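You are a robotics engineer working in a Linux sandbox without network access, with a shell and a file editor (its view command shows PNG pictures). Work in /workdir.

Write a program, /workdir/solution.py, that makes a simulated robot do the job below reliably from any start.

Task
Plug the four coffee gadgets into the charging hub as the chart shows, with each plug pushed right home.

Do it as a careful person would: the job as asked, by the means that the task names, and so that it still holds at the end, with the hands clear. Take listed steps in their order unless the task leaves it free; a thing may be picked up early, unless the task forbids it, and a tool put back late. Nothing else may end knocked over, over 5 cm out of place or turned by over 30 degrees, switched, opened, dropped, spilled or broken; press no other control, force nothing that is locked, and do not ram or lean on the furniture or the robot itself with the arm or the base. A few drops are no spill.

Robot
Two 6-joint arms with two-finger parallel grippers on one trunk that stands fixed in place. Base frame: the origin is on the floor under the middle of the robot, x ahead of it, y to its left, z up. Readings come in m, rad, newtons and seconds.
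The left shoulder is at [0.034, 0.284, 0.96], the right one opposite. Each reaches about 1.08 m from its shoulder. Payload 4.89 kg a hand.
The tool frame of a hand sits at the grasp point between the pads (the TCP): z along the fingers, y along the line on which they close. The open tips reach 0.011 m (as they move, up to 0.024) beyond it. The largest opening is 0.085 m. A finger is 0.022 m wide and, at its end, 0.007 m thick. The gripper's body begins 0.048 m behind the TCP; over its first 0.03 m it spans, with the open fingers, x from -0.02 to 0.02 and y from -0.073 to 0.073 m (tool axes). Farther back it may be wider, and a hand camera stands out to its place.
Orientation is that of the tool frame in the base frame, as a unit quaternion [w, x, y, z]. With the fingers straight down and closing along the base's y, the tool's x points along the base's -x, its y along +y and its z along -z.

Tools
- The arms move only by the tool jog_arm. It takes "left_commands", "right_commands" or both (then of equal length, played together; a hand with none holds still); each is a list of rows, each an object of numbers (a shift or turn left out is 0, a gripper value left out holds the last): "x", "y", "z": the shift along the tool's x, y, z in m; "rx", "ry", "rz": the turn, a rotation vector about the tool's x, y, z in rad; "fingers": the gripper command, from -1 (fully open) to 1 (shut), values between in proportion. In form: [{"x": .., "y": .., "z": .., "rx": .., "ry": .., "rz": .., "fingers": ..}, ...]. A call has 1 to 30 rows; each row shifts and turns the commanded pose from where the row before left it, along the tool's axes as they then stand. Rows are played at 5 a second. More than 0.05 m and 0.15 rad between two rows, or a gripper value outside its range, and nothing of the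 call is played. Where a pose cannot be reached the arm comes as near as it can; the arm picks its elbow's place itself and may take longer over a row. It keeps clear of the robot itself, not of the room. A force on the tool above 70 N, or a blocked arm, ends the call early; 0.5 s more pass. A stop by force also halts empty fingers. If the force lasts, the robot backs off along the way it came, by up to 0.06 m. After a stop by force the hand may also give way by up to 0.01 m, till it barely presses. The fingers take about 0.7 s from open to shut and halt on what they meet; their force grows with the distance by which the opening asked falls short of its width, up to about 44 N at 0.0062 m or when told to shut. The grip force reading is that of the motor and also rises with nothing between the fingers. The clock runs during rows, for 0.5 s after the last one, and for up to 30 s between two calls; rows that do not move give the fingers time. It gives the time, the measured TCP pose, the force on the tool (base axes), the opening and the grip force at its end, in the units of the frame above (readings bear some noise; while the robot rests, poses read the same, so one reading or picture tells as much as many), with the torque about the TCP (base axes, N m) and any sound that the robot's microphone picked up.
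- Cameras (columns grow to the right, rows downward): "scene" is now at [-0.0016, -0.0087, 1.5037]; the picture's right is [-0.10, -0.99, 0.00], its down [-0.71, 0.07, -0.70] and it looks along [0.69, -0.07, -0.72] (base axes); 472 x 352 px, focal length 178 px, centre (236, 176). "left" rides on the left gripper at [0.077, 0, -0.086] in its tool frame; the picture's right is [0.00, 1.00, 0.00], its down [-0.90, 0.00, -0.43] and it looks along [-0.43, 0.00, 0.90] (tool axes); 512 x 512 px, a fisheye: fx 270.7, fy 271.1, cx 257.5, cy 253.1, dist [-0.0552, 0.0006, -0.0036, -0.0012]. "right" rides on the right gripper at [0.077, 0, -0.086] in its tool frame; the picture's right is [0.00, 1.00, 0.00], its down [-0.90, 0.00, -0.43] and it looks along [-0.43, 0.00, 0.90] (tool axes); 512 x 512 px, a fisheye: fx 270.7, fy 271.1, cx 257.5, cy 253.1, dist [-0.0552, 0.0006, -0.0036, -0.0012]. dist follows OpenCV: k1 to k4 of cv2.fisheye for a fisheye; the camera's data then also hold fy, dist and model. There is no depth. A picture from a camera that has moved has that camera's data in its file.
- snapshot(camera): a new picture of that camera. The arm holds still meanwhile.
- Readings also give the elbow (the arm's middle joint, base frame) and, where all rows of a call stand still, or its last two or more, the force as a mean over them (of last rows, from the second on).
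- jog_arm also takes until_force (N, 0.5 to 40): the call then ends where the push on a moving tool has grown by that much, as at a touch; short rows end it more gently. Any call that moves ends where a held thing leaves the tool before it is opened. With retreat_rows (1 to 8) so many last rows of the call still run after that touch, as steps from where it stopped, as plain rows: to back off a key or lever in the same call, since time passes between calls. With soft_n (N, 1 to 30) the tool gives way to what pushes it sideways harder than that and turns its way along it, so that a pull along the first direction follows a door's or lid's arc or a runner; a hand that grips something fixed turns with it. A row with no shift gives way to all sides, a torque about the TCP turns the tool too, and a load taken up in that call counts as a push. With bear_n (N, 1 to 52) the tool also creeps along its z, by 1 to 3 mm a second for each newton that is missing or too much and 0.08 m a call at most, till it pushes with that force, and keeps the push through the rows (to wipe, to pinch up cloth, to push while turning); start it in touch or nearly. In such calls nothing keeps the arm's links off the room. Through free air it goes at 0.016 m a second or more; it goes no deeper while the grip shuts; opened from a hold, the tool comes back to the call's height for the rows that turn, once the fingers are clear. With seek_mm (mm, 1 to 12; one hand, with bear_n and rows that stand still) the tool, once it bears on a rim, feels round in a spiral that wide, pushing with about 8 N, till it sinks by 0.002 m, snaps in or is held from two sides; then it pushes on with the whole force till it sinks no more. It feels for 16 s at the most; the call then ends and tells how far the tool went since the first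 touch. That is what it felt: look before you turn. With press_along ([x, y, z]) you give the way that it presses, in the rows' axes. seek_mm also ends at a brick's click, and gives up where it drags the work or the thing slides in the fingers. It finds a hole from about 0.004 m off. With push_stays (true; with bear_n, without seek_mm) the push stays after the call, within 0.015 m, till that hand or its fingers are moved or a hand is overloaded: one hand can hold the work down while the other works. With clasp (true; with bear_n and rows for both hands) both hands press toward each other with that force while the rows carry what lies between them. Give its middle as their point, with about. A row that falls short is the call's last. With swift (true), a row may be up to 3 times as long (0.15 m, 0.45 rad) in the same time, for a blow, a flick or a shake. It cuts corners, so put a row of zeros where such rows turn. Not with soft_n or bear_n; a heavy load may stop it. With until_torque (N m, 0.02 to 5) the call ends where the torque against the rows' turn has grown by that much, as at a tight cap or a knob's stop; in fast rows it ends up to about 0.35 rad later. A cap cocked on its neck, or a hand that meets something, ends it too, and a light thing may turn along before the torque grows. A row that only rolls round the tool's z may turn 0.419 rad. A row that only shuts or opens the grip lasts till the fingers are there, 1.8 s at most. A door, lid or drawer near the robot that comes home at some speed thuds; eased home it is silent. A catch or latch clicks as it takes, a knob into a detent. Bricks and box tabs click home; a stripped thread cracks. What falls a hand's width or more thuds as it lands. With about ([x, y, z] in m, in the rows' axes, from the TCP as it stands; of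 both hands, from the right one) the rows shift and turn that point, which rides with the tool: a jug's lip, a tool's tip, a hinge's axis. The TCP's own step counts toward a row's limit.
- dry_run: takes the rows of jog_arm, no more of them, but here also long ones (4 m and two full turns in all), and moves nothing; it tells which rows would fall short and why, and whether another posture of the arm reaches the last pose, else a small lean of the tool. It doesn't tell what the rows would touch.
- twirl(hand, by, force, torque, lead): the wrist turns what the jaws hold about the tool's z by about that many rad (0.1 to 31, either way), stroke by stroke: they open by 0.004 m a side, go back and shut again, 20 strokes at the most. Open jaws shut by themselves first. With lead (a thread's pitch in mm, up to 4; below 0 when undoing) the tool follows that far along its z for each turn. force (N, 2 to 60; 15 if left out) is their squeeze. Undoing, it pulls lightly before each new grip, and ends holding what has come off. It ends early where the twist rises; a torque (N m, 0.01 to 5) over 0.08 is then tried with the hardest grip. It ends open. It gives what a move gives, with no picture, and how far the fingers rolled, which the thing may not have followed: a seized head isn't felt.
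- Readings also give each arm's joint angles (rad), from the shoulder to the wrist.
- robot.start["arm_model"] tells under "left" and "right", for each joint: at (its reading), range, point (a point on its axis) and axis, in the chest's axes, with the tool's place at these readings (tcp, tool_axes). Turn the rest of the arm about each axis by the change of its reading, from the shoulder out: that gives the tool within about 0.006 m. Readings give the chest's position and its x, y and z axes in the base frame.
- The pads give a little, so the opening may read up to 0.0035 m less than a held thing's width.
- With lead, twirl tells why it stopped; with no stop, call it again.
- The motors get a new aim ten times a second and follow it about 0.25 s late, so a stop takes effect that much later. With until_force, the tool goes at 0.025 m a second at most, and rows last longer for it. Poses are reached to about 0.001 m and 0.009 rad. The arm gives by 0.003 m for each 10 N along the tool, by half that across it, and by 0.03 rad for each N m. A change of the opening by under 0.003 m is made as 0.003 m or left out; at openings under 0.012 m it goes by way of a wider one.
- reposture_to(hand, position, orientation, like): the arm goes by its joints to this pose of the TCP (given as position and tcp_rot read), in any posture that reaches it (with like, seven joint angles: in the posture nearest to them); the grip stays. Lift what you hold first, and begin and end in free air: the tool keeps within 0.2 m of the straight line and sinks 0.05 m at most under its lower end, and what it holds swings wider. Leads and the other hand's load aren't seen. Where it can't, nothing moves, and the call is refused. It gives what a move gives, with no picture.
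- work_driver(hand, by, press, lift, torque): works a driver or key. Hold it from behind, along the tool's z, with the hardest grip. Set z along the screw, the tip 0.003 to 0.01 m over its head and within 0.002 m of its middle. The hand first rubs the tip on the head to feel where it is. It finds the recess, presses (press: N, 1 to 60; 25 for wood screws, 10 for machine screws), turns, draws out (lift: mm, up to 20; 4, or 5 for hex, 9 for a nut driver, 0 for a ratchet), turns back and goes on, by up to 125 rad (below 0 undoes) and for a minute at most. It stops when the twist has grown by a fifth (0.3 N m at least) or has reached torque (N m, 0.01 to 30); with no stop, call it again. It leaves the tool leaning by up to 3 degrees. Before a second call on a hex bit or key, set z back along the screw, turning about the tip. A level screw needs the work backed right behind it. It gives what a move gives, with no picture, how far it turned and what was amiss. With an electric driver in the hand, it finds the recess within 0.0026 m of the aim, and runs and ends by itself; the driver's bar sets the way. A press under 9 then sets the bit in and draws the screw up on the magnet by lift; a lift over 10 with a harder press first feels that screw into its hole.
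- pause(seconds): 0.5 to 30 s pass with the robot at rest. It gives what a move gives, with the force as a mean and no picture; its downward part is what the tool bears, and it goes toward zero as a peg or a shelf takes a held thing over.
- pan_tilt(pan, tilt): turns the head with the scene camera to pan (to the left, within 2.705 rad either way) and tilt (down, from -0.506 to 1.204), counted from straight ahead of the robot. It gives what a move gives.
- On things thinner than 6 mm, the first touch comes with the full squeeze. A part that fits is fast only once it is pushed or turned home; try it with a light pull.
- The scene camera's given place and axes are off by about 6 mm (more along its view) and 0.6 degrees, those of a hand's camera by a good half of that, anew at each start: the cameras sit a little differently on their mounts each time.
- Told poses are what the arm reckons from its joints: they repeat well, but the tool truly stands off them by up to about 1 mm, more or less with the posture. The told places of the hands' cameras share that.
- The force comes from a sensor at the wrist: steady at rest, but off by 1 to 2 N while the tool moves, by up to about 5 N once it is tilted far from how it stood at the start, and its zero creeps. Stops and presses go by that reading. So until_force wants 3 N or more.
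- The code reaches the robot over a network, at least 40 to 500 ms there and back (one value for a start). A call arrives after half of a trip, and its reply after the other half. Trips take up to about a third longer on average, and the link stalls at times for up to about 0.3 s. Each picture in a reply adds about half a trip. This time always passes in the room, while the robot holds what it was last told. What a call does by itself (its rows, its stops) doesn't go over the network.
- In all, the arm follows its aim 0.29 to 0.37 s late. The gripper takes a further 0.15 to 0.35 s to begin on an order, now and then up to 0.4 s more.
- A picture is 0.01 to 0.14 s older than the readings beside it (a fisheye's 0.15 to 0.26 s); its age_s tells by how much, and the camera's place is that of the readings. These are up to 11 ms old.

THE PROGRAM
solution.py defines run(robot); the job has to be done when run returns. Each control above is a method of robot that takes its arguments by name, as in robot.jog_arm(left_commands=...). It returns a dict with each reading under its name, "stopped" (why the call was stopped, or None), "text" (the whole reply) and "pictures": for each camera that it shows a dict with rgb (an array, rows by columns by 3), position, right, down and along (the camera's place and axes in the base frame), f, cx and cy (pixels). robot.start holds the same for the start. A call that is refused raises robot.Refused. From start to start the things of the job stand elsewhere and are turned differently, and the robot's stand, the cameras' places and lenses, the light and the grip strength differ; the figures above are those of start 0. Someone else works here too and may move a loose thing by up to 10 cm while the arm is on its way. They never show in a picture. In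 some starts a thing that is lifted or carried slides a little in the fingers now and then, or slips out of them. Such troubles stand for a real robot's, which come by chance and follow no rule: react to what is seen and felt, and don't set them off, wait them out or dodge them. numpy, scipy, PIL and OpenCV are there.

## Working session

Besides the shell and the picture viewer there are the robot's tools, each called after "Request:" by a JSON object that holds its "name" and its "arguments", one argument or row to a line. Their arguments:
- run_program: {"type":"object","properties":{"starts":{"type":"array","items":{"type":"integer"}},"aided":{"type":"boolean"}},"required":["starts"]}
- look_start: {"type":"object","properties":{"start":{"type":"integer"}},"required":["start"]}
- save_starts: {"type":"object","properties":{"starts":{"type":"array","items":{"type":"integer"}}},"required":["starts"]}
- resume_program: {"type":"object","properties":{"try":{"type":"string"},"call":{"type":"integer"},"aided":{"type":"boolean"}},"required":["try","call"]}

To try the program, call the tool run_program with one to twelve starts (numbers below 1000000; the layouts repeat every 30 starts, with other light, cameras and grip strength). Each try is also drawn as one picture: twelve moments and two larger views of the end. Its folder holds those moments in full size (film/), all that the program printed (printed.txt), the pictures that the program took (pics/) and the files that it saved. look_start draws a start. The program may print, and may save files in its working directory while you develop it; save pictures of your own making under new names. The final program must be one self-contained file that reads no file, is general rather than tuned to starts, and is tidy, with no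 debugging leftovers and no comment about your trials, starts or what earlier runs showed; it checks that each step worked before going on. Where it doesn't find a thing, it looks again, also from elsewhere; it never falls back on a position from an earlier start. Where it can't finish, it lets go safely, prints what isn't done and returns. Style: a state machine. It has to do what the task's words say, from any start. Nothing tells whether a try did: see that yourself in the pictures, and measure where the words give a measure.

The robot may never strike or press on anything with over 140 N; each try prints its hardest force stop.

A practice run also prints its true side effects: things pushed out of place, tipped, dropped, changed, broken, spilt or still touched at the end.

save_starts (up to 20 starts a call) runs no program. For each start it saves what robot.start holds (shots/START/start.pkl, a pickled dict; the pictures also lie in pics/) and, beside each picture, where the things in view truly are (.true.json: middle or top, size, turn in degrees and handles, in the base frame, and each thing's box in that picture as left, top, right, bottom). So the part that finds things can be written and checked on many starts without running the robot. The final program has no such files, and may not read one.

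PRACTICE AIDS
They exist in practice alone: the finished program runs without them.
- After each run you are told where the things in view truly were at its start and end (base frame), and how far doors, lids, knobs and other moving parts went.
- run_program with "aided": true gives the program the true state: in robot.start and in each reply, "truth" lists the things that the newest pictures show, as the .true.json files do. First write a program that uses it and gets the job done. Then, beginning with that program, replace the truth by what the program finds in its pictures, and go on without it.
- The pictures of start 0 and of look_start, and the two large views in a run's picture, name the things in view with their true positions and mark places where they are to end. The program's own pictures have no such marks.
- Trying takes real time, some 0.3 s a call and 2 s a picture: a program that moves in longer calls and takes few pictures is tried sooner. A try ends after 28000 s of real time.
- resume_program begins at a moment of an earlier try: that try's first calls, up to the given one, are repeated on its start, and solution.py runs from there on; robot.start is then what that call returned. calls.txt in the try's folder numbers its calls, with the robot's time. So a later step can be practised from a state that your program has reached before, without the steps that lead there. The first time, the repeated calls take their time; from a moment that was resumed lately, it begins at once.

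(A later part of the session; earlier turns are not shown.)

Request:
{"name": "run_program", "arguments": {
  "starts": [1021,1022,1023,1024,1025,1026,1027,1028,1029]
}}

```text
start 1021: the program ran to its end; ended at 760 s after 360 calls; force stops 0; side effects: none; picture: runs/028_start1021/film.png
truly, at the start (base frame, m): white lead middle [0.644, 0.059, 0.744]; flat white plug middle [0.761, 0.023, 0.746], turned -127.0 degrees; round white plug middle [0.714, -0.041, 0.746], turned -126.0 degrees; blue lead middle [0.636, 0.238, 0.743]; flat blue plug middle [0.737, 0.308, 0.745], turned -74.0 degrees; round blue plug middle [0.757, 0.23, 0.747], turned -73.0 degrees; red lead middle [0.614, -0.234, 0.741]; flat red plug middle [0.736, -0.248, 0.745], turned -116.0 degrees; round red plug middle [0.701, -0.32, 0.746], turned -116.0 degrees; green lead middle [0.681, 0.121, 0.743]; flat green plug middle [0.796, 0.164, 0.745], turned -88.0 degrees; round green plug middle [0.798, 0.085, 0.746], turned -89.0 degrees; bean grinder middle [0.902, -0.351, 0.861], turned -86.0 degrees; milk frother middle [0.914, 0.34, 0.885], turned -94.0 degrees; mug warmer middle [0.9, -0.208, 0.787], turned -96.0 degrees; coffee scale middle [0.915, 0.204, 0.788], turned -87.0 degrees
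truly, at the end (base frame, m): white lead middle [0.748, 0.23, 0.768]; flat white plug middle [0.851, 0.066, 0.785], turned -90.0 degrees; round white plug middle [0.852, 0.341, 0.783], turned 90.0 degrees; blue lead middle [0.738, 0.11, 0.759]; flat blue plug middle [0.851, 0.022, 0.785], turned 90.0 degrees; round blue plug middle [0.852, 0.204, 0.783], turned 90.0 degrees; red lead middle [0.737, -0.115, 0.755]; flat red plug middle [0.851, -0.022, 0.785], turned -90.0 degrees; round red plug middle [0.851, -0.215, 0.782], turned -90.0 degrees; green lead middle [0.744, -0.206, 0.757]; flat green plug middle [0.851, -0.066, 0.785], turned -90.0 degrees; round green plug middle [0.852, -0.352, 0.783], turned -90.0 degrees; bean grinder middle [0.923, -0.352, 0.861], turned -90.0 degrees; milk frother middle [0.923, 0.341, 0.885], turned -90.0 degrees
All eight plugs are home.

start 1022: the program ran to its end; ended at 855 s after 387 calls; force stops 0; side effects: none; picture: runs/028_start1022/film.png
truly, at the start (base frame, m): white lead middle [0.65, 0.033, 0.742]; flat white plug middle [0.759, 0.084, 0.745], turned -83.0 degrees; round white plug middle [0.771, 0.002, 0.746], turned -83.0 degrees; blue lead middle [0.689, 0.366, 0.742]; flat blue plug middle [0.808, 0.337, 0.745], turned -123.0 degrees; round blue plug middle [0.764, 0.27, 0.746], turned -123.0 degrees; red lead middle [0.694, -0.249, 0.742]; flat red plug middle [0.815, -0.267, 0.745], turned -118.0 degrees; round red plug middle [0.778, -0.338, 0.746], turned -118.0 degrees; green lead middle [0.695, 0.083, 0.743]; flat green plug middle [0.808, 0.129, 0.745], turned -87.0 degrees; round green plug middle [0.813, 0.049, 0.746], turned -87.0 degrees; milk frother middle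 [0.911, 0.397, 0.885], turned -81.0 degrees; coffee scale middle [0.913, 0.239, 0.788], turned -99.0 degrees; mug warmer middle [0.889, -0.141, 0.786], turned -91.0 degrees; bean grinder middle [0.917, -0.293, 0.861], turned -89.0 degrees
truly, at the end (base frame, m): white lead middle [0.749, 0.283, 0.768]; flat white plug middle [0.851, 0.116, 0.785], turned -90.0 degrees; round white plug middle [0.852, 0.396, 0.783], turned 90.0 degrees; blue lead middle [0.738, 0.177, 0.776]; flat blue plug middle [0.851, 0.072, 0.785], turned -90.0 degrees; round blue plug middle [0.852, 0.239, 0.783], turned 91.0 degrees; red lead middle [0.737, -0.053, 0.757]; flat red plug middle [0.851, 0.028, 0.785], turned -90.0 degrees; round red plug middle [0.852, -0.141, 0.783], turned -90.0 degrees; green lead middle [0.743, -0.151, 0.757]; flat green plug middle [0.851, -0.016, 0.785], turned -90.0 degrees; round green plug middle [0.852, -0.292, 0.783], turned -90.0 degrees; bean grinder middle [0.923, -0.292, 0.861], turned -90.0 degrees; milk frother middle [0.923, 0.396, 0.885], turned -90.0 degrees
All eight plugs are home.

start 1023: the program ran to its end; ended at 1076 s after 478 calls; force stops 0; side effects: none; picture: runs/028_start1023/film.png
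truly, at the start (base frame, m): white lead middle [0.679, 0.003, 0.742]; flat white plug middle [0.794, 0.044, 0.745], turned -89.0 degrees; round white plug middle [0.795, -0.036, 0.746], turned -89.0 degrees; blue lead middle [0.559, 0.328, 0.725]; flat blue plug middle [0.671, 0.355, 0.746], turned -96.0 degrees; round blue plug middle [0.67, 0.264, 0.746], turned -105.0 degrees; red lead middle [0.597, -0.29, 0.74]; flat red plug middle [0.676, -0.197, 0.745], turned -59.0 degrees; round red plug middle [0.717, -0.265, 0.746], turned -59.0 degrees; green lead middle [0.643, 0.244, 0.743]; flat green plug middle [0.765, 0.251, 0.745], turned -107.0 degrees; round green plug middle [0.742, 0.174, 0.746], turned -107.0 degrees; bean grinder middle [0.896, -0.255, 0.86], turned -92.0 degrees
truly, at the end (base frame, m): white lead middle [0.742, 0.303, 0.759]; flat white plug middle [0.851, 0.166, 0.785], turned 90.0 degrees; round white plug middle [0.852, 0.45, 0.783], turned 90.0 degrees; blue lead middle [0.753, 0.267, 0.768]; flat blue plug middle [0.851, 0.122, 0.785], turned -90.0 degrees; round blue plug middle [0.85, 0.314, 0.782], turned 90.0 degrees; red lead middle [0.737, -0.001, 0.756]; flat red plug middle [0.851, 0.078, 0.785], turned -90.0 degrees; round red plug middle [0.852, -0.088, 0.783], turned -90.0 degrees; green lead middle [0.744, -0.107, 0.757]; flat green plug middle [0.851, 0.034, 0.785], turned -90.0 degrees; round green plug middle [0.852, -0.254, 0.783], turned -90.0 degrees; milk frother middle [0.923, 0.45, 0.885], turned -90.0 degrees; bean grinder middle [0.923, -0.254, 0.861], turned -90.0 degrees
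Trouble: the flat white plug does not snap into its socket.
Trouble: the left hand's move was stopped in row 14 (left hand): the held thing left the tool; the commanded pose is now the measured one.
Trouble: the flat white plug does not snap into its socket.
All eight plugs are home.

start 1024: the program ran to its end; ended at 818 s after 361 calls; force stops 0; side effects: none; picture: runs/028_start1024/film.png
truly, at the start (base frame, m): white lead middle [0.662, 0.021, 0.744]; flat white plug middle [0.774, 0.071, 0.745], turned -84.0 degrees; round white plug middle [0.78, -0.009, 0.746], turned -86.0 degrees; blue lead middle [0.585, 0.406, 0.738]; flat blue plug middle [0.705, 0.389, 0.745], turned -117.0 degrees; round blue plug middle [0.67, 0.318, 0.746], turned -117.0 degrees; red lead middle [0.573, -0.312, 0.733]; flat red plug middle [0.67, -0.24, 0.746], turned -74.0 degrees; round red plug middle [0.693, -0.315, 0.746], turned -73.0 degrees; green lead middle [0.637, 0.154, 0.742]; flat green plug middle [0.739, 0.222, 0.745], turned -75.0 degrees; round green plug middle [0.759, 0.145, 0.746], turned -75.0 degrees; bean grinder middle [0.921, -0.282, 0.861], turned -89.0 degrees; mug warmer middle [0.911, -0.149, 0.787], turned -88.0 degrees
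truly, at the end (base frame, m): white lead middle [0.75, 0.288, 0.766]; flat white plug middle [0.851, 0.116, 0.784], turned -91.0 degrees; round white plug middle [0.852, 0.406, 0.783], turned 90.0 degrees; blue lead middle [0.738, 0.185, 0.774]; flat blue plug middle [0.851, 0.072, 0.785], turned -90.0 degrees; round blue plug middle [0.852, 0.25, 0.784], turned 91.0 degrees; red lead middle [0.737, -0.057, 0.757]; flat red plug middle [0.851, 0.028, 0.785], turned -90.0 degrees; round red plug middle [0.852, -0.149, 0.783], turned -90.0 degrees; green lead middle [0.742, -0.147, 0.757]; flat green plug middle [0.851, -0.016, 0.785], turned -90.0 degrees; round green plug middle [0.852, -0.282, 0.783], turned -90.0 degrees; milk frother middle [0.923, 0.406, 0.885], turned -90.0 degrees; bean grinder middle [0.923, -0.281, 0.861], turned -90.0 degrees
All eight plugs are home.

start 1025: the program ran to its end; ended at 804 s after 354 calls; force stops 0; side effects: none; picture: runs/028_start1025/film.png
truly, at the start (base frame, m): white lead middle [0.643, -0.012, 0.742]; flat white plug middle [0.726, 0.077, 0.745], turned -62.0 degrees; round white plug middle [0.763, 0.007, 0.746], turned -62.0 degrees; blue lead middle [0.59, 0.424, 0.737]; flat blue plug middle [0.704, 0.466, 0.745], turned -89.0 degrees; round blue plug middle [0.706, 0.387, 0.746], turned -89.0 degrees; red lead middle [0.673, -0.293, 0.742]; flat red plug middle [0.766, -0.213, 0.745], turned -68.0 degrees; round red plug middle [0.796, -0.287, 0.746], turned -68.0 degrees; green lead middle [0.692, 0.261, 0.742]; flat green plug middle [0.807, 0.303, 0.745], turned -89.0 degrees; round green plug middle [0.809, 0.223, 0.746], turned -89.0 degrees; bean grinder middle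 [0.89, -0.227, 0.86], turned -90.0 degrees
truly, at the end (base frame, m): white lead middle [0.749, 0.334, 0.768]; flat white plug middle [0.851, 0.166, 0.785], turned -90.0 degrees; round white plug middle [0.852, 0.447, 0.783], turned 90.0 degrees; blue lead middle [0.738, 0.235, 0.774]; flat blue plug middle [0.851, 0.122, 0.785], turned -90.0 degrees; round blue plug middle [0.852, 0.299, 0.783], turned 90.0 degrees; red lead middle [0.737, -0.003, 0.757]; flat red plug middle [0.851, 0.078, 0.785], turned -90.0 degrees; round red plug middle [0.852, -0.09, 0.783], turned -90.0 degrees; green lead middle [0.741, -0.094, 0.757]; flat green plug middle [0.851, 0.034, 0.785], turned -90.0 degrees; milk frother middle [0.923, 0.447, 0.885], turned -90.0 degrees
All eight plugs are home.

start 1026: the program ran to its end; ended at 812 s after 360 calls; force stops 0; side effects: none; picture: runs/028_start1026/film.png
truly, at the start (base frame, m): white lead middle [0.685, 0.15, 0.742]; flat white plug middle [0.804, 0.123, 0.745], turned -122.0 degrees; round white plug middle [0.762, 0.055, 0.746], turned -122.0 degrees; blue lead middle [0.657, 0.434, 0.742]; flat blue plug middle [0.779, 0.425, 0.745], turned -113.0 degrees; round blue plug middle [0.748, 0.352, 0.746], turned -113.0 degrees; red lead middle [0.635, -0.251, 0.742]; flat red plug middle [0.723, -0.167, 0.745], turned -66.0 degrees; round red plug middle [0.756, -0.24, 0.746], turned -66.0 degrees; green lead middle [0.652, 0.252, 0.743]; flat green plug middle [0.766, 0.295, 0.745], turned -88.0 degrees; round green plug middle [0.768, 0.214, 0.746], turned -89.0 degrees; milk frother middle [0.903, 0.448, 0.885], turned -87.0 degrees; coffee scale middle [0.898, 0.305, 0.787],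 turned -91.0 degrees; bean grinder middle [0.911, -0.255, 0.861], turned -86.0 degrees; mug warmer middle [0.903, -0.106, 0.787], turned -93.0 degrees
truly, at the end (base frame, m): white lead middle [0.749, 0.333, 0.768]; flat white plug middle [0.851, 0.166, 0.785], turned -90.0 degrees; round white plug middle [0.852, 0.447, 0.783], turned 90.0 degrees; blue lead middle [0.738, 0.238, 0.774]; flat blue plug middle [0.851, 0.122, 0.785], turned -90.0 degrees; round blue plug middle [0.852, 0.305, 0.783], turned 90.0 degrees; red lead middle [0.737, -0.013, 0.756]; flat red plug middle [0.851, 0.078, 0.785], turned -89.0 degrees; round red plug middle [0.852, -0.109, 0.782], turned -89.0 degrees; green lead middle [0.745, -0.109, 0.757]; flat green plug middle [0.851, 0.034, 0.785], turned -90.0 degrees; round green plug middle [0.852, -0.256, 0.783], turned -90.0 degrees; milk frother middle [0.923, 0.447, 0.885], turned -90.0 degrees; bean grinder middle [0.923, -0.256, 0.861], turned -90.0 degrees
All eight plugs are home.

start 1027: the program ran to its end; ended at 807 s after 354 calls; force stops 0; side effects: none; picture: runs/028_start1027/film.png
truly, at the start (base frame, m): white lead middle [0.689, -0.067, 0.743]; flat white plug middle [0.807, -0.038, 0.745], turned -93.0 degrees; round white plug middle [0.804, -0.118, 0.746], turned -99.0 degrees; blue lead middle [0.64, 0.337, 0.742]; flat blue plug middle [0.758, 0.368, 0.745], turned -94.0 degrees; round blue plug middle [0.752, 0.288, 0.746], turned -95.0 degrees; red lead middle [0.647, -0.236, 0.742]; flat red plug middle [0.758, -0.192, 0.745], turned -88.0 degrees; round red plug middle [0.766, -0.27, 0.746], turned -89.0 degrees; green lead middle [0.642, 0.151, 0.742]; flat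 green plug middle [0.763, 0.17, 0.745], turned -100.0 degrees; round green plug middle [0.748, 0.092, 0.746], turned -100.0 degrees; bean grinder middle [0.909, -0.343, 0.861], turned -87.0 degrees; milk frother middle [0.904, 0.336, 0.885], turned -85.0 degrees; mug warmer middle [0.916, -0.194, 0.787], turned -87.0 degrees; coffee scale middle [0.91, 0.196, 0.788], turned -84.0 degrees
truly, at the end (base frame, m): white lead middle [0.747, 0.228, 0.768]; flat white plug middle [0.851, 0.066, 0.785], turned -90.0 degrees; round white plug middle [0.852, 0.335, 0.783], turned 90.0 degrees; blue lead middle [0.738, 0.132, 0.774]; flat blue plug middle [0.851, 0.022, 0.785], turned -90.0 degrees; round blue plug middle [0.852, 0.195, 0.783], turned 90.0 degrees; red lead middle [0.737, -0.105, 0.756]; flat red plug middle [0.851, -0.022, 0.784], turned -90.0 degrees; round red plug middle [0.852, -0.194, 0.783], turned -90.0 degrees; green lead middle [0.743, -0.202, 0.757]; flat green plug middle [0.851, -0.066, 0.785], turned -90.0 degrees; round green plug middle [0.852, -0.344, 0.783], turned -90.0 degrees; bean grinder middle [0.923, -0.344, 0.861], turned -90.0 degrees; milk frother middle [0.923, 0.335, 0.885], turned -90.0 degrees
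All eight plugs are home.

start 1028: the program ran to its end; ended at 833 s after 385 calls; force stops 0; side effects: none; picture: runs/028_start1028/film.png
truly, at the start (base frame, m): white lead middle [0.678, -0.046, 0.743]; flat white plug middle [0.794, -0.008, 0.745], turned -91.0 degrees; round white plug middle [0.793, -0.088, 0.746], turned -91.0 degrees; blue lead middle [0.584, 0.26, 0.735]; flat blue plug middle [0.704, 0.316, 0.745], turned -82.0 degrees; round blue plug middle [0.698, 0.217, 0.746], turned -90.0 degrees; red lead middle [0.626, -0.256, 0.742]; flat red plug middle [0.744, -0.224, 0.745], turned -94.0 degrees; round red plug middle [0.738, -0.303, 0.746], turned -94.0 degrees; green lead middle [0.624, 0.082, 0.742]; flat green plug middle [0.737, 0.129, 0.745], turned -81.0 degrees; round green plug middle [0.741, 0.049, 0.747], turned -85.0 degrees; coffee scale middle [0.902, 0.203, 0.788], turned -83.0 degrees; milk frother middle [0.914, 0.352, 0.885], turned -83.0 degrees
truly, at the end (base frame, m): white lead middle [0.749, 0.234, 0.768]; flat white plug middle [0.851, 0.066, 0.785], turned -90.0 degrees; round white plug middle [0.852, 0.351, 0.783], turned 91.0 degrees; blue lead middle [0.739, 0.14, 0.774]; flat blue plug middle [0.851, 0.022, 0.785], turned -90.0 degrees; round blue plug middle [0.852, 0.209, 0.783], turned 91.0 degrees; red lead middle [0.736, -0.099, 0.757]; flat red plug middle [0.851, -0.022, 0.785], turned -90.0 degrees; round red plug middle [0.852, -0.183, 0.783], turned -90.0 degrees; green lead middle [0.749, -0.237, 0.769]; flat green plug middle [0.851, -0.066, 0.785], turned 90.0 degrees; round green plug middle [0.852, -0.353, 0.783], turned -90.0 degrees; bean grinder middle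 [0.923, -0.353, 0.861], turned -90.0 degrees; milk frother middle [0.923, 0.351, 0.885], turned -90.0 degrees
All eight plugs are home.

start 1029: the program ran to its end; ended at 865 s after 414 calls; force stops 0; side effects: none; picture: runs/028_start1029/film.png
truly, at the start (base frame, m): white lead middle [0.672, -0.154, 0.743]; flat white plug middle [0.754, -0.061, 0.745], turned -64.0 degrees; round white plug middle [0.789, -0.133, 0.746], turned -63.0 degrees; blue lead middle [0.684, 0.355, 0.743]; flat blue plug middle [0.794, 0.411, 0.745], turned -82.0 degrees; round blue plug middle [0.803, 0.33, 0.746], turned -81.0 degrees; red lead middle [0.699, -0.204, 0.742]; flat red plug middle [0.817, -0.176, 0.745], turned -95.0 degrees; round red plug middle [0.809, -0.256, 0.746], turned -95.0 degrees; green lead middle [0.685, 0.19, 0.743]; flat green plug middle [0.804, 0.172, 0.745], turned -118.0 degrees; round green plug middle [0.768, 0.1, 0.746], turned -117.0 degrees; bean grinder middle [0.897, -0.361, 0.86], turned -94.0 degrees; mug warmer middle [0.905, -0.197, 0.787], turned -86.0 degrees
truly, at the end (base frame, m): white lead middle [0.745, 0.22, 0.771]; flat white plug middle [0.851, 0.066, 0.786], turned -90.0 degrees; round white plug middle [0.852, 0.32, 0.783], turned 90.0 degrees; blue lead middle [0.737, 0.101, 0.76]; flat blue plug middle [0.851, 0.022, 0.785], turned 90.0 degrees; round blue plug middle [0.852, 0.185, 0.783], turned 90.0 degrees; red lead middle [0.737, -0.107, 0.756]; flat red plug middle [0.851, -0.022, 0.785], turned -90.0 degrees; round red plug middle [0.852, -0.198, 0.783], turned -90.0 degrees; green lead middle [0.745, -0.209, 0.756]; flat green plug middle [0.851, -0.066, 0.784], turned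 -90.0 degrees; round green plug middle [0.852, -0.359, 0.783], turned -90.0 degrees; bean grinder middle [0.923, -0.359, 0.861], turned -90.0 degrees; milk frother middle [0.923, 0.32, 0.885], turned -90.0 degrees
Trouble: the round blue plug does not snap into its socket.
All eight plugs are home.
```

```bash
cd /workdir && cat runs/028_start1023/printed.txt; wc -l runs/028_start1023/calls.txt; tail -5 runs/028_start1023/calls.txt | cut -c1-250; ls runs/028_start1023/pics | grep png | tr '\n' ' '; ls src dev
```

```text
Trouble: the flat white plug does not snap into its socket.
Trouble: the left hand's move was stopped in row 14 (left hand): the held thing left the tool; the commanded pose is now the measured one.
Trouble: the flat white plug does not snap into its socket.
All eight plugs are home.
478 runs/028_start1023/calls.txt
474 1068.7 s jog_arm
475 1070.3 s jog_arm
476 1072.1 s jog_arm
477 1073.8 s jog_arm
478 1075.7 s jog_arm
000_left.png 000_right.png 000_scene.png 004_left.png 006_left.png 009_left.png 011_left.png 014_left.png 016_left.png 018_left.png 021_left.png 023_left.png 025_left.png 028_left.png 030_left.png 041_left.png 044_left.png 046_left.png 048_left.png 052_right.png 055_right.png 057_right.png 060_right.png 062_right.png 065_right.png 067_right.png 069_right.png 072_right.png 074_right.png 076_right.png 079_right.png 095_right.png 097_right.png 100_right.png 102_right.png 105_right.png 108_right.png 111_right.png 114_left.png 117_left.png 119_left.png 122_left.png 142_left.png 144_left.png 148_right.png 150_right.png 152_right.png 155_right.png 168_right.png 170_right.png 178_right.png 180_right.png 184_left.png 186_left.png 189_right.png 191_right.png 198_right.png 200_right.png 208_right.png 210_right.png 214_left.png 216_left.png 218_left.png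 220_left.png 233_left.png 235_left.png 243_left.png 245_left.png 248_right.png 250_right.png 253_right.png 255_right.png 260_right.png 262_right.png 270_right.png 272_right.png 275_left.png 278_left.png 280_left.png 282_left.png 293_left.png 295_left.png 303_left.png 305_left.png 308_right.png 310_right.png 313_left.png 315_left.png 321_left.png 323_left.png 330_left.png 333_left.png 336_right.png 338_right.png 341_left.png 343_left.png 354_left.png 356_left.png 402_left.png 404_left.png 407_right.png 409_right.png 412_left.png 414_left.png 424_left.png 426_left.png 429_right.png 431_right.png 434_left.png 436_left.png 447_left.png 449_left.png 461_left.png 463_left.png 466_right.png 468_right.png 471_left.png 473_left.png 484_left.png 486_left.png 493_left.png 495_left.png 498_right.png 500_right.png 504_left.png 506_left.png 511_left.png 513_left.png 520_left.png 522_left.png 525_right.png 527_right.png dev:
base.py
base2.py
build.sh
collect.py
ed.py
exp1.py
exp2.py
hook.py
hook_stress.py
hook_stress2.py
inhand.py
inhand2.py
inhand3.py
ins.py
laid.py
landing.py
layouts.py
ld.py
lineups.py
lint.py
mklay.py
mont.py
moved.py
order.py
pinches.py
plan.py
push.py
pushes.py
rail.py
story.py
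surveys.py
vis.py
why.py

src:
a_geometry.py
b_arm.py
c_view.py
d_hub.py
e_gadgets.py
f_chart.py
g_plugs.py
h_grasp.py
x_job.py
y_run.py
```

View /workdir/runs/028_start1023/film.png

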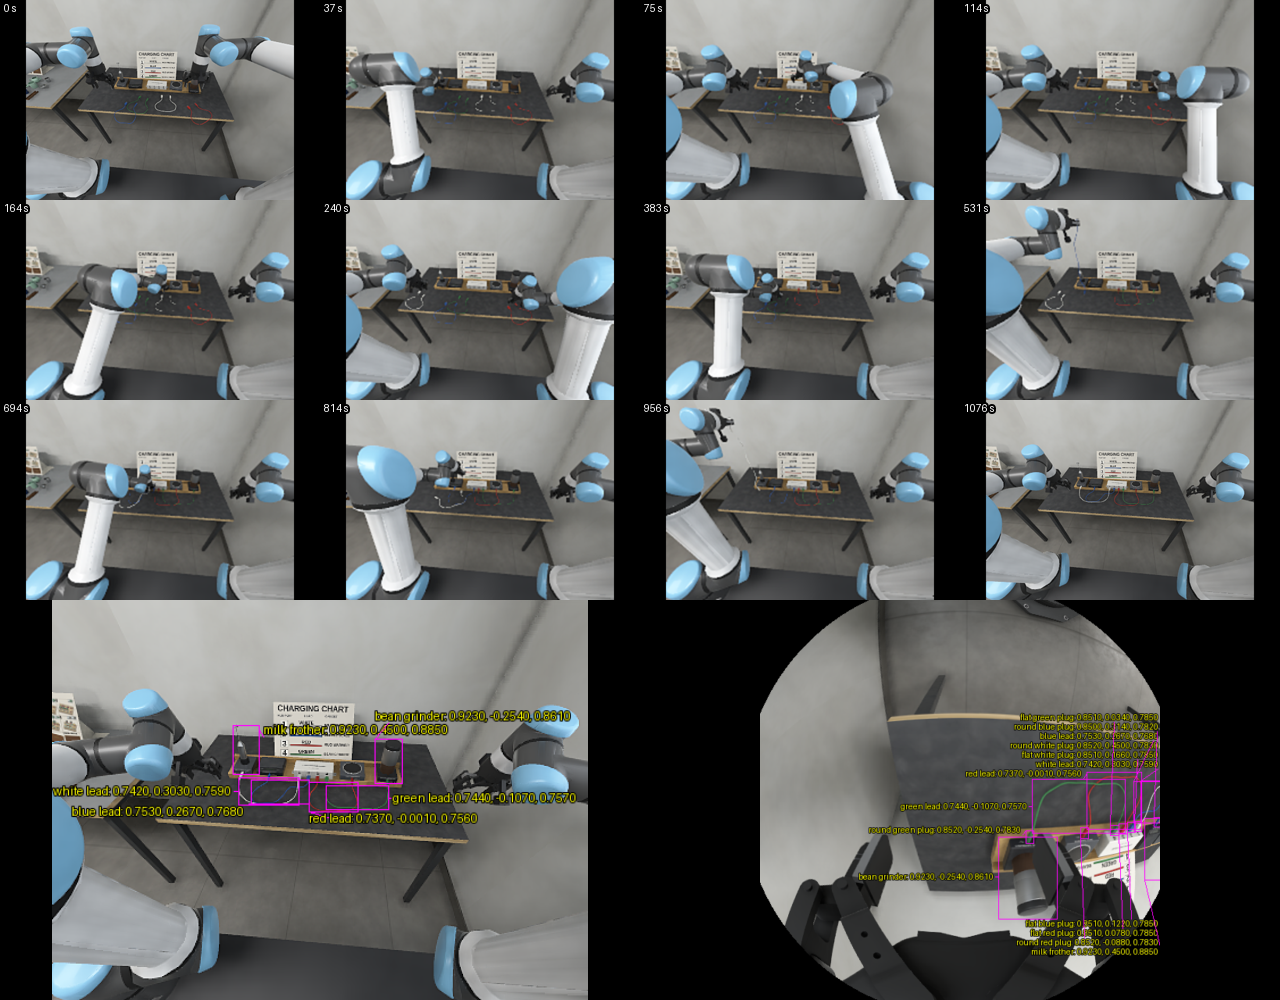

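```bash
cd /workdir && sed -n 1,520p solution.py
```

```text
"""Plug the four coffee gadgets into the charging hub as the chart shows.

The hands find the hub and calibrate their cameras on it, slide each gadget
against the tray's back rail, and read the chart. Then they put in one lead
after another: they lift it clear of the rest by its flat plug, lay it out
toward its gadget, and push both plugs in till they snap. A lead that the others
would bury is first set aside. The table is looked over anew after every step.
See Job for the state machine.
"""
import itertools
import math
from dataclasses import dataclass, field

import cv2
import numpy as np
from scipy.optimize import least_squares, linear_sum_assignment
from scipy.spatial.transform import Rotation

HANDS = ("left", "right")
OTHER = {"left": "right", "right": "left"}
SIDE = {"left": 1.0, "right": -1.0}
COLOUR_WEIGHTS = {"white": (0.0, 0.0, 1.0), "red": (0.75, -1.3, 0.55),
                  "green": (-0.58, 1.0, -0.42), "blue": (-0.2, -0.8, 1.0)}
HUES = ("red", "green", "blue")
UP = np.array([0.0, 0.0, 1.0])

# The robot (m, rad).
ARM_BASE = np.array([0.06, 0.42, 0.96])     # of the left arm; the right one is opposite
ARM_OFFSET = 0.134                          # of the wrist, sideways from the arm's plane
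ARM_LENGTH = 0.817                          # upper arm and forearm
WRIST_LINK = 0.1
WRIST_TO_TCP = 0.242
ROLL_LIMIT = 2.95
FULL_OPENING = 0.085
FINGER_REACH = 0.024                        # of nearly shut tips beyond the TCP
FINGER_HALF_WIDTH = 0.011
FINGER_THICKNESS = 0.007
FINGER_GAP = 0.005                          # on each side of a thing before it is gripped
CAMERA_MOUNT = np.array([0.077, 0.0, -0.086])
FINGERS_DOWN = np.diag([-1.0, 1.0, -1.0])
LEAN = 0.35                                 # of the fingers from upright while they hold a plug

# The things (m).
PORT_PITCH = 0.044
PORT_HEIGHT = 0.045                         # over the table
TRAY_HEIGHT = 0.03
TRAY_LIP = 0.015                            # how far the tray stands out before the hub
HUB_HALF_WIDTH = 0.095
TABLE_DEPTH = 0.28                          # before the hub
TABLE_HALF_WIDTH = 0.64
CHART_PLACE = np.array([0.285, 0.0, 0.085])  # roughly, from the hub's ports
CHART_LEAN = 0.5
BODY_HALF = 0.014                           # half the length of a plug's body
NOSE = 0.009                                # the metal part that goes into a socket
BOOT = 0.009
PLUG_LENGTH = NOSE + 2 * BODY_HALF + BOOT
CABLE_LENGTH = 0.47
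CABLE_WIDTH = 0.0045
CABLE_BEND = 0.025                          # the radius with which it droops
HANGING_LENGTH = CABLE_LENGTH + PLUG_LENGTH
TOUCHDOWN = 0.1                             # how far before a socket its cable comes down on the table
LAID_LENGTH = HANGING_LENGTH - 0.075        # from there to the tip of the other plug
TRACE_STEP = 0.004
AXIS_HEIGHT = 0.0057                        # of a plug that lies on the table
PLUG_WIDTH = {"flat": 0.017, "round": 0.0113}
PLUG_HEIGHT = {"flat": 0.0087, "round": 0.0113}
SQUARE_HOLD = {"flat": (0.0155, 0.0178), "round": (0.0095, 0.0135)}  # the fingers' opening on a plug

# Where the hub is to be in the tool's frame, and the tool's yaw, lean and roll.
CALIBRATION_VIEWS = (((0.0, 0.0, 0.14), -0.5, 0.3, 0.0), ((0.0, 0.0, 0.13), 0.0, 0.5, 0.4),
                     ((0.0, 0.0, 0.14), 0.5, 0.4, 0.0), ((0.0, 0.0, 0.13), 0.0, 0.5, -0.4),
                     ((0.03, 0.0, 0.13), 0.0, 0.9, 0.0), ((0.01, 0.0, 0.065), 0.0, 0.8, 0.0),
                     ((-0.015, 0.0, 0.11), 0.0, 0.2, 0.0))
# How far a plug may be off its first guess, along and about its own axes.
ON_TABLE_SPREAD = np.array([0.002, 0.002, 0.0015, 0.08, 0.05, 0.08])
IN_HAND_SPREAD = {"flat": np.array([0.001, 0.0007, 0.0015, 0.02, 0.08, 0.01]),
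                  "round": np.array([0.0006, 0.0007, 0.0015, 0.02, 0.04, 0.01])}
# Where to try for a socket, to the left of and above the place at which it is seen.
SEARCH_STEPS = 0.0013 * np.array([(0, 0), (0, 1), (0, -1), (1, 0), (-1, 0), (0, 2), (0, -2),
                                  (1, 1), (-1, -1), (-1, 1), (1, -1), (0, 0)])
# Where each hand sets down a lead that is in the way: its flat plug's place from the hub's ports.
SIDINGS = {"left": np.array([-0.06, 0.555, AXIS_HEIGHT - PORT_HEIGHT]),
           "right": np.array([-0.06, -0.475, AXIS_HEIGHT - PORT_HEIGHT])}
MAP_VIEWS = (0.14, 0.42)                    # how far beside the hub each hand looks down on the table
CARRY_HEIGHT = 0.07
HOVER_HEIGHT = 0.065                        # over a grasp, for the last look at it
LIFT_HEIGHT = HANGING_LENGTH + 0.055
LIFT_ZONE = 0.43                            # how far beside the hub a lead is lifted at most
MOST_TRIES = 14                             # of handling one plug
MOST_TROUBLES = 35


# ---------------------------------------------------------------- geometry

def unit(vector):
    return vector / np.linalg.norm(vector)


def wrap(angle):
    return (angle + math.pi) % (2 * math.pi) - math.pi


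def ahead(yaw):
    return np.array([math.cos(yaw), math.sin(yaw), 0.0])


def leftward(yaw):
    return ahead(yaw + math.pi / 2)


def gaps(points, start, end):
    """How far each point is from a stretch, seen from above."""
    points, along = points[:, :2] - start[:2], (end - start)[:2]
    part = np.clip(points @ along / (along @ along + 1e-12), 0, 1)
    return np.linalg.norm(points - part[:, None] * along, axis=1)


def attitude(yaw=0.0, pitch=0.0, roll=0.0):
    """Axes turned left by yaw, nose up by pitch and then about the nose by roll."""
    return Rotation.from_euler("ZYX", [yaw, -pitch, roll]).as_matrix()


def angles_of(axes):
    yaw, dip, roll = Rotation.from_matrix(axes).as_euler("ZYX")
    return np.array([yaw, -dip, roll])


@dataclass
class Pose:
    """A place and three axes (the columns)."""
    place: np.ndarray
    axes: np.ndarray

    def __matmul__(self, other):
        return Pose(self.apply(other.place), self.axes @ other.axes)

    def apply(self, points):
        return np.asarray(points) @ self.axes.T + self.place

    def inverse(self):
        return Pose(-self.axes.T @ self.place, self.axes.T)

    def shifted(self, shift):
        return Pose(self.place + shift, self.axes)

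    def distance(self, other):
        """How far apart two poses are, with a turn counted at a hand's breadth from its axis."""
        change = self.inverse() @ other
        return np.linalg.norm(np.r_[change.place, 0.1 * change.turn])

    @property
    def heading(self):
        return math.atan2(self.axes[1, 0], self.axes[0, 0])

    @property
    def turn(self):
        return Rotation.from_matrix(self.axes).as_rotvec()


def tool_pose(place, yaw=0.0, lean=0.0, roll=0.0):
    """The tool with its camera behind the fingers, which point down and lean ahead."""
    return Pose(np.array(place, float), attitude(yaw, lean, roll) @ FINGERS_DOWN)


def aimed_at(target, spot, yaw=0.0, lean=0.0, roll=0.0):
    """The tool pose that has the target at the given spot of the tool's frame."""
    pose = tool_pose(target, yaw, lean, roll)
    return pose.shifted(-pose.axes @ np.array(spot, float))


def arm_azimuth(hand, pose):
    """The direction of the arm's plane, and the wrist's place from the arm's base."""
    wrist = pose.place - WRIST_TO_TCP * pose.axes[:, 2] - ARM_BASE * [1, SIDE[hand], 1]
    aside = math.asin(min(1.0, ARM_OFFSET / math.hypot(wrist[0], wrist[1])))
    return math.atan2(wrist[1], wrist[0]) + SIDE[hand] * aside, wrist


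def spare_reach(hand, pose):
    """How much farther the arm could stretch at this pose; below zero it is out of reach."""
    azimuth, wrist = arm_azimuth(hand, pose)
    link = unit(np.cross(pose.axes[:, 2], leftward(azimuth)))
    if math.acos(np.clip(-pose.axes[:, 0] @ link, -1, 1)) > ROLL_LIMIT:
        return -1.0
    joint = wrist - WRIST_LINK * link
    return ARM_LENGTH - math.hypot(joint @ ahead(azimuth), joint[2])


def in_reach(hand, pose, margin):
    """The pose, brought as much nearer to the arm as it takes to have this reach to spare."""
    nearer = (pose.shifted(steps * np.array([-0.01, 0.005 * SIDE[hand], 0.0])) for steps in range(30))
    return next((each for each in nearer if spare_reach(hand, each) > margin), pose)


# ---------------------------------------------------------------- the arms

class Trouble(Exception):
    """A step did not work out; the state machine decides how to go on."""


class Arms:
    """Moves the hands by poses in the base frame and keeps the newest readings."""

    def __init__(self, robot):
        self.robot = robot
        self.reading = robot.start
        self.aim = {hand: self.pose(hand) for hand in HANDS}
        self.correction = {hand: np.zeros(6) for hand in HANDS}
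        self.heard = ""

    def pose(self, hand):
        w, x, y, z = self.reading[hand + "_tcp_rot"]
        return Pose(np.array(self.reading[hand + "_position"], float),
                    Rotation.from_quat([x, y, z, w]).as_matrix())

    def opening(self, hand):
        return self.reading[hand + "_width"]

    def look(self, hand):
        return View(self.robot.snapshot(camera=hand)["pictures"][hand], self.correction[hand])

    def jog(self, hand, rows, **options):
        """Plays the rows; tells why the call was stopped, or None."""
        self.reading = self.robot.jog_arm(**{hand + "_commands": rows}, **options)
        self.heard += str(self.reading.get("heard") or "")
        return self.reading["stopped"]

    def rest(self, seconds):
        self.reading = self.robot.pause(seconds=seconds)

    def grip(self, hand, opening):
        self.jog(hand, [{"fingers": self.finger_command(opening)}])

    @staticmethod
    def finger_command(opening):
        return float(np.clip(1 - 2 * opening / FULL_OPENING, -1, 1))

    def path_to(self, hand, goals, step, turn):
        """Poses through the goals, turning the way that the wrist's last joint allows."""
        def coordinates(pose):
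            angles = angles_of(pose.axes @ FINGERS_DOWN)
            azimuth = arm_azimuth(hand, pose)[0]
            angles[0] = azimuth + wrap(angles[0] - azimuth)
            return np.r_[pose.place, angles]

        path = []
        corners = [coordinates(pose) for pose in (self.aim[hand], *goals)]
        for start, end in zip(corners, corners[1:]):
            count = math.ceil(max(np.linalg.norm(end[:3] - start[:3]) / step,
                                  np.linalg.norm(end[3:] - start[3:]) / turn, 1))
            path += [tool_pose(between[:3], *between[3:]) for between in np.linspace(start, end, count + 1)[1:]]
        return path

    def rows_along(self, hand, path):
        changes = [last.inverse() @ pose for last, pose in zip([self.aim[hand]] + path, path)]
        return [dict(zip(("x", "y", "z", "rx", "ry", "rz"), np.r_[change.place, change.turn].tolist()))
                for change in changes]

    def move(self, hand, *goals, step=0.04, turn=0.11, opening=None, **limits):
        """A move that ends at rest. Raises Trouble if the hand does not get there."""
        goal = goals[-1]
        path = self.path_to(hand, goals, step, turn) + [goal] * 2
        while path:
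            part, path = path[:30], path[30:]
            rows = self.rows_along(hand, part)
            if opening is not None:
                rows[0]["fingers"], opening = self.finger_command(opening), None
            stopped = self.jog(hand, rows, **limits)
            self.aim[hand] = self.pose(hand) if stopped else part[-1]
            if stopped and ("left the tool" not in stopped or self.opening(hand) < 0.001):
                raise Trouble(f"the {hand} hand's move was {stopped}")
            if stopped:
                reached = int(np.argmin([self.aim[hand].distance(pose) for pose in part]))
                path = self.path_to(hand, part[reached:reached + 1], step, turn) + part[reached:] + path
        error = goal.inverse() @ self.pose(hand)
        if np.linalg.norm(error.place) > 0.008 or np.linalg.norm(error.turn) > 0.06:
            self.aim[hand] = self.pose(hand)
            raise Trouble(f"the {hand} hand fell short of its goal")
        self.aim[hand] = goal @ Pose(error.place / 2, Rotation.from_rotvec(error.turn / 2).as_matrix())

    def feel(self, hand, shift, force, step=0.001):
        """Shifts the hand slowly till the push has grown by force; tells whether it did."""
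        start = self.aim[hand]
        length = np.linalg.norm(shift)
        path = self.path_to(hand, [start.shifted(shift)], max(step, length / 29.5), 0.1)
        stopped = self.jog(hand, self.rows_along(hand, path), until_force=force)
        if stopped:
            length = (self.pose(hand).place - start.place) @ unit(shift)
        self.aim[hand] = start.shifted(length * unit(shift))
        rest = shift - length * unit(shift)
        if stopped and "left the tool" in stopped and np.linalg.norm(rest) > step:
            return self.feel(hand, rest, force, step)
        return bool(stopped)


# ---------------------------------------------------------------- pictures

class View:
    """A picture of a hand's fisheye camera, without its colour cast and its mount's error."""

    def __init__(self, picture, correction):
        rgb = np.asarray(picture["rgb"], np.float32)
        lit = rgb[rgb.min(axis=2) > 25]
        cast = np.median(lit / lit.mean(axis=1, keepdims=True), axis=0) if len(lit) else 1.0
        self.rgb = (rgb / cast).astype(np.float32)
        self.grey = self.rgb.mean(axis=2)
        u, _, vt = np.linalg.svd(np.array([picture[k] for k in ("right", "down", "along")]).T)
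        self.told = Pose(np.array(picture["position"], float), u @ vt)
        self.focal = np.array([picture["f"], picture.get("fy", picture["f"])])
        self.centre = np.array([picture["cx"], picture["cy"]])
        self.lens = np.r_[np.array(picture["dist"], float)[::-1], 1.0]
        self.correct(correction)

    def correct(self, correction):
        self.pose = self.told @ Pose(correction[:3], Rotation.from_rotvec(correction[3:]).as_matrix())

    def project(self, points):
        local = (np.asarray(points) - self.pose.place) @ self.pose.axes
        radius = np.hypot(local[..., 0], local[..., 1]) + 1e-12
        angle = np.minimum(np.arctan2(radius, local[..., 2]), 1.5)
        scale = angle * np.polyval(self.lens, angle * angle) / radius
        return local[..., :2] * scale[..., None] * self.focal + self.centre

    def sample(self, points, image=None, outside=0.0):
        """The picture's values (grey unless another image is given) at a grid of points."""
        return lookup(self.grey if image is None else image, self.project(points), outside)


def lookup(image, pixels, outside=0.0):
    pixels = pixels.astype(np.float32)
    return cv2.remap(image, pixels[..., 0], pixels[..., 1], cv2.INTER_LINEAR, borderValue=outside)


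def chroma(rgb, colour):
    """How strongly each pixel shows a lead's colour; the wooden tray shows little of any."""
    return np.maximum(rgb @ np.array(COLOUR_WEIGHTS[colour], np.float32), 0.0)


def tint(rgb, colour):
    """The same, whether in light or in shade."""
    return chroma(rgb, colour) / (rgb.max(axis=-1) + 12.0)


def wall_grid(centre, yaw, across, heights, step):
    """Points of an upright plane as one facing it along yaw would see them in a picture."""
    right = np.arange(across[0], across[1] + step / 2, step)
    up = np.arange(heights[1], heights[0] - step / 2, -step)
    return centre - right[None, :, None] * leftward(yaw) + up[:, None, None] * UP


def match(image, template):
    """Normalised correlation, given at the place of the template's middle."""
    scores = np.nan_to_num(cv2.matchTemplate(image, template, cv2.TM_CCOEFF_NORMED))
    rows, columns = template.shape[0] // 2, template.shape[1] // 2
    return np.pad(scores, ((rows, rows), (columns, columns)), constant_values=-1.0)


def vertex(before, at, after):
    """Where the parabola through three neighbouring values peaks, from the middle one."""
    bend = before - 2 * at + after
    return np.clip(0.5 * (before - after) / np.minimum(bend, -1e-9), -0.5, 0.5)


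def peak(scores, grid):
    """The best score and the point of the grid where it lies, between the grid's steps."""
    row, column = np.unravel_index(np.argmax(scores[1:-1, 1:-1]), np.subtract(scores.shape, 2))
    row, column = row + 1, column + 1
    point = (grid[row, column]
             + vertex(*scores[row, column - 1:column + 2]) * (grid[0, 1] - grid[0, 0])
             + vertex(*scores[row - 1:row + 2, column]) * (grid[1, 0] - grid[0, 0]))
    return float(scores[row, column]), point


def correlation(first, second):
    first, second = first - first.mean(), second - second.mean()
    return float((first * second).sum() / (np.linalg.norm(first) * np.linalg.norm(second) + 1e-9))


def drawn(shade, half_width, half_height, step, blur):
    """A template: shade(right, up) over a small rectangle, blurred as a picture is."""
    columns, rows = round(half_width / step), round(half_height / step)
    right, up = np.meshgrid(np.arange(-4 * columns, 4 * columns + 1) * step / 4,
                            np.arange(4 * rows, -4 * rows - 1, -1) * step / 4)
    fine = cv2.GaussianBlur(shade(right, up).astype(np.float32), (0, 0), 4 * blur / step)
    return np.ascontiguousarray(fine[::4, ::4])


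# ---------------------------------------------------------------- the hub

def port_shade(right, up):
    return 1.0 - ((np.abs(right) < 0.0066) & (np.abs(up) < 0.0028))


def hub_shade(right, up):
    from_port = right - (np.clip(np.floor(right / PORT_PITCH), -2, 1) + 0.5) * PORT_PITCH
    digit = (np.abs(from_port) < 0.004) & (np.abs(up - 0.0185) < 0.007)
    face = (np.abs(right) < HUB_HALF_WIDTH) & (up > -0.015)
    return np.where(face, port_shade(from_port, up) - 0.5 * digit, 0.4)


def port_pose(hub, index):
    """A port of the hub, counted from 0 at the left; its first axis points into it."""
    return hub.shifted(hub.axes[:, 1] * (1.5 - index) * PORT_PITCH)


def find_hub(view):
    """The middle of the hub's row of ports, roughly, or None."""
    template = drawn(hub_shade, 0.102, 0.024, 0.0015, 0.0012)
    best = (0.55, None)
    for distance in np.arange(0.74, 1.0, 0.008):
        grid = wall_grid(np.array([distance, 0.0, 0.0]), 0.0, (-0.42, 0.42), (0.66, 0.92), 0.0015)
        best = max(best, peak(match(view.sample(grid), template), grid), key=lambda found: found[0])
    return None if best[1] is None else Pose(best[1], np.eye(3))


def find_port(view, port, margin):
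    """The point of the hub's face where the view shows this port, or None."""
    grid = wall_grid(port.place, port.heading, (-margin - 0.009, margin + 0.009),
                     (-margin - 0.006, margin + 0.006), 0.0003)
    score, point = peak(match(view.sample(grid), drawn(port_shade, 0.0084, 0.0054, 0.0003, 0.0006)), grid)
    return point if score > 0.8 else None


def find_ports(view, hub):
    """The pixel of each port that the view shows, by its index."""
    grid = wall_grid(hub.place, hub.heading, (-0.135, 0.135), (-0.06, 0.06), 0.001)
    score, middle = peak(match(view.sample(grid), drawn(hub_shade, 0.102, 0.024, 0.001, 0.001)), grid)
    if score < 0.4:
        return {}
    points = {index: find_port(view, port_pose(Pose(middle, hub.axes), index), 0.006) for index in range(4)}
    return {index: view.project(point) for index, point in points.items() if point is not None}


def calibrate(sightings, hub):
    """Fits the camera's error on its mount, and the hub, to (view, port pixels) pairs."""
    def hub_of(values):
        return Pose(hub.place + values[6:9], attitude(hub.heading + values[9]))

    def errors(values):
        parts = [values[:3] / 0.003, values[3:6] / 0.006, values[6:9] / 0.05]
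        for view, pixels in sightings:
            view.correct(values[:6])
            parts += [(view.project(port_pose(hub_of(values), index).place) - pixel) / 0.2
                      for index, pixel in pixels.items()]
        return np.concatenate(parts)

    fit = least_squares(errors, np.zeros(10), x_scale=0.003)
    fit = least_squares(errors, fit.x, x_scale=0.003, loss="soft_l1", f_scale=2.0)
    return fit.x[:6], hub_of(fit.x), 0.2 * float(np.median(np.abs(fit.fun[9:])))


# ---------------------------------------------------------------- the gadgets

def socket_scores(image, step):
    """How much each place looks like a dark hole in a bare face, with or without a bright rim."""
    def shade(hole, rim):
        return lambda right, up: np.select([np.hypot(right, up) < 0.0031, np.hypot(right, up) < 0.0043],
                                           [hole, rim])

    return np.max([match(image, drawn(shade(hole, rim), 0.007, 0.0065, step, 0.0006))
                   for hole, rim in ((-1.0, 0.3), (-0.7, 0.7), (-0.35, 1.0))], axis=0)


def find_socket(view, socket, margin):
    """The point of the gadget's face where the view shows this socket, or None."""
    grid = wall_grid(socket.place, socket.heading, (-margin - 0.007, margin + 0.007),
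                     (-margin - 0.0065, margin + 0.0065), 0.00025)
    score, point = peak(socket_scores(view.sample(grid), 0.00025), grid)
    return point if score > 0.65 else None


def meeting_point(views, points):
    """The point nearest to the lines from each view's camera through its point."""
    across = [np.eye(3) - np.outer(ray, ray)
              for ray in (unit(point - view.pose.place) for view, point in zip(views, points))]
    return np.linalg.solve(sum(across), sum(a @ view.pose.place for a, view in zip(across, views)))


def face_heading(views, place, guess):
    """The turn of an upright face at which its lettering looks the same in two views."""
    yaws = guess + np.arange(-0.4, 0.41, 0.02)
    scores = []
    for yaw in yaws:
        grid = wall_grid(place, yaw, (-0.04, 0.04), (-0.005, 0.0165), 0.0005)
        scores.append(correlation(*(view.sample(grid) for view in views)))
    best = 1 + int(np.argmax(scores[1:-1]))
    return yaws[best] + 0.02 * vertex(*scores[best - 1:best + 2]), scores[best]


def refine_socket(views, place, yaw):
    """The socket's pose from the two views nearest to it, or None."""
    views = sorted(views, key=lambda view: np.linalg.norm(view.pose.place - place))[:2]
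    for margin in (0.004, 0.002):
        points = [find_socket(view, Pose(place, attitude(yaw)), margin) for view in views]
        if any(point is None for point in points):
            return None
        place = meeting_point(views, points)
        yaw, likeness = face_heading(views, place, yaw)
    return Pose(place, attitude(yaw)) if likeness > 0.55 else None


def find_sockets(views, hub, span):
    """The sockets that lie within a span to the left (above 0) or right of the hub's middle."""
    step = 0.0006
    found = []
    for depth in np.arange(-0.06, 0.02, 0.002):
        grid = wall_grid(hub.place + depth * hub.axes[:, 0], hub.heading,
                         (-max(span), -min(span)), (-0.0165, 0.0085), step)
        scores = np.sort([socket_scores(view.sample(grid), step) for view in views], axis=0)[-2:].mean(axis=0)
        tops = (scores > 0.55) & (scores == cv2.dilate(scores, np.ones((15, 41), np.uint8)))
        found += zip(scores[tops], grid[tops])
    sockets = []
    for _, place in sorted(found, key=lambda candidate: -candidate[0])[:30]:
        if all(abs((place - socket.place) @ hub.axes[:, 1]) > 0.07 for socket in sockets):
            socket = refine_socket(views, place, hub.heading)
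            if socket is not None:
                sockets.append(socket)
    return sockets


# ---------------------------------------------------------------- the chart
```

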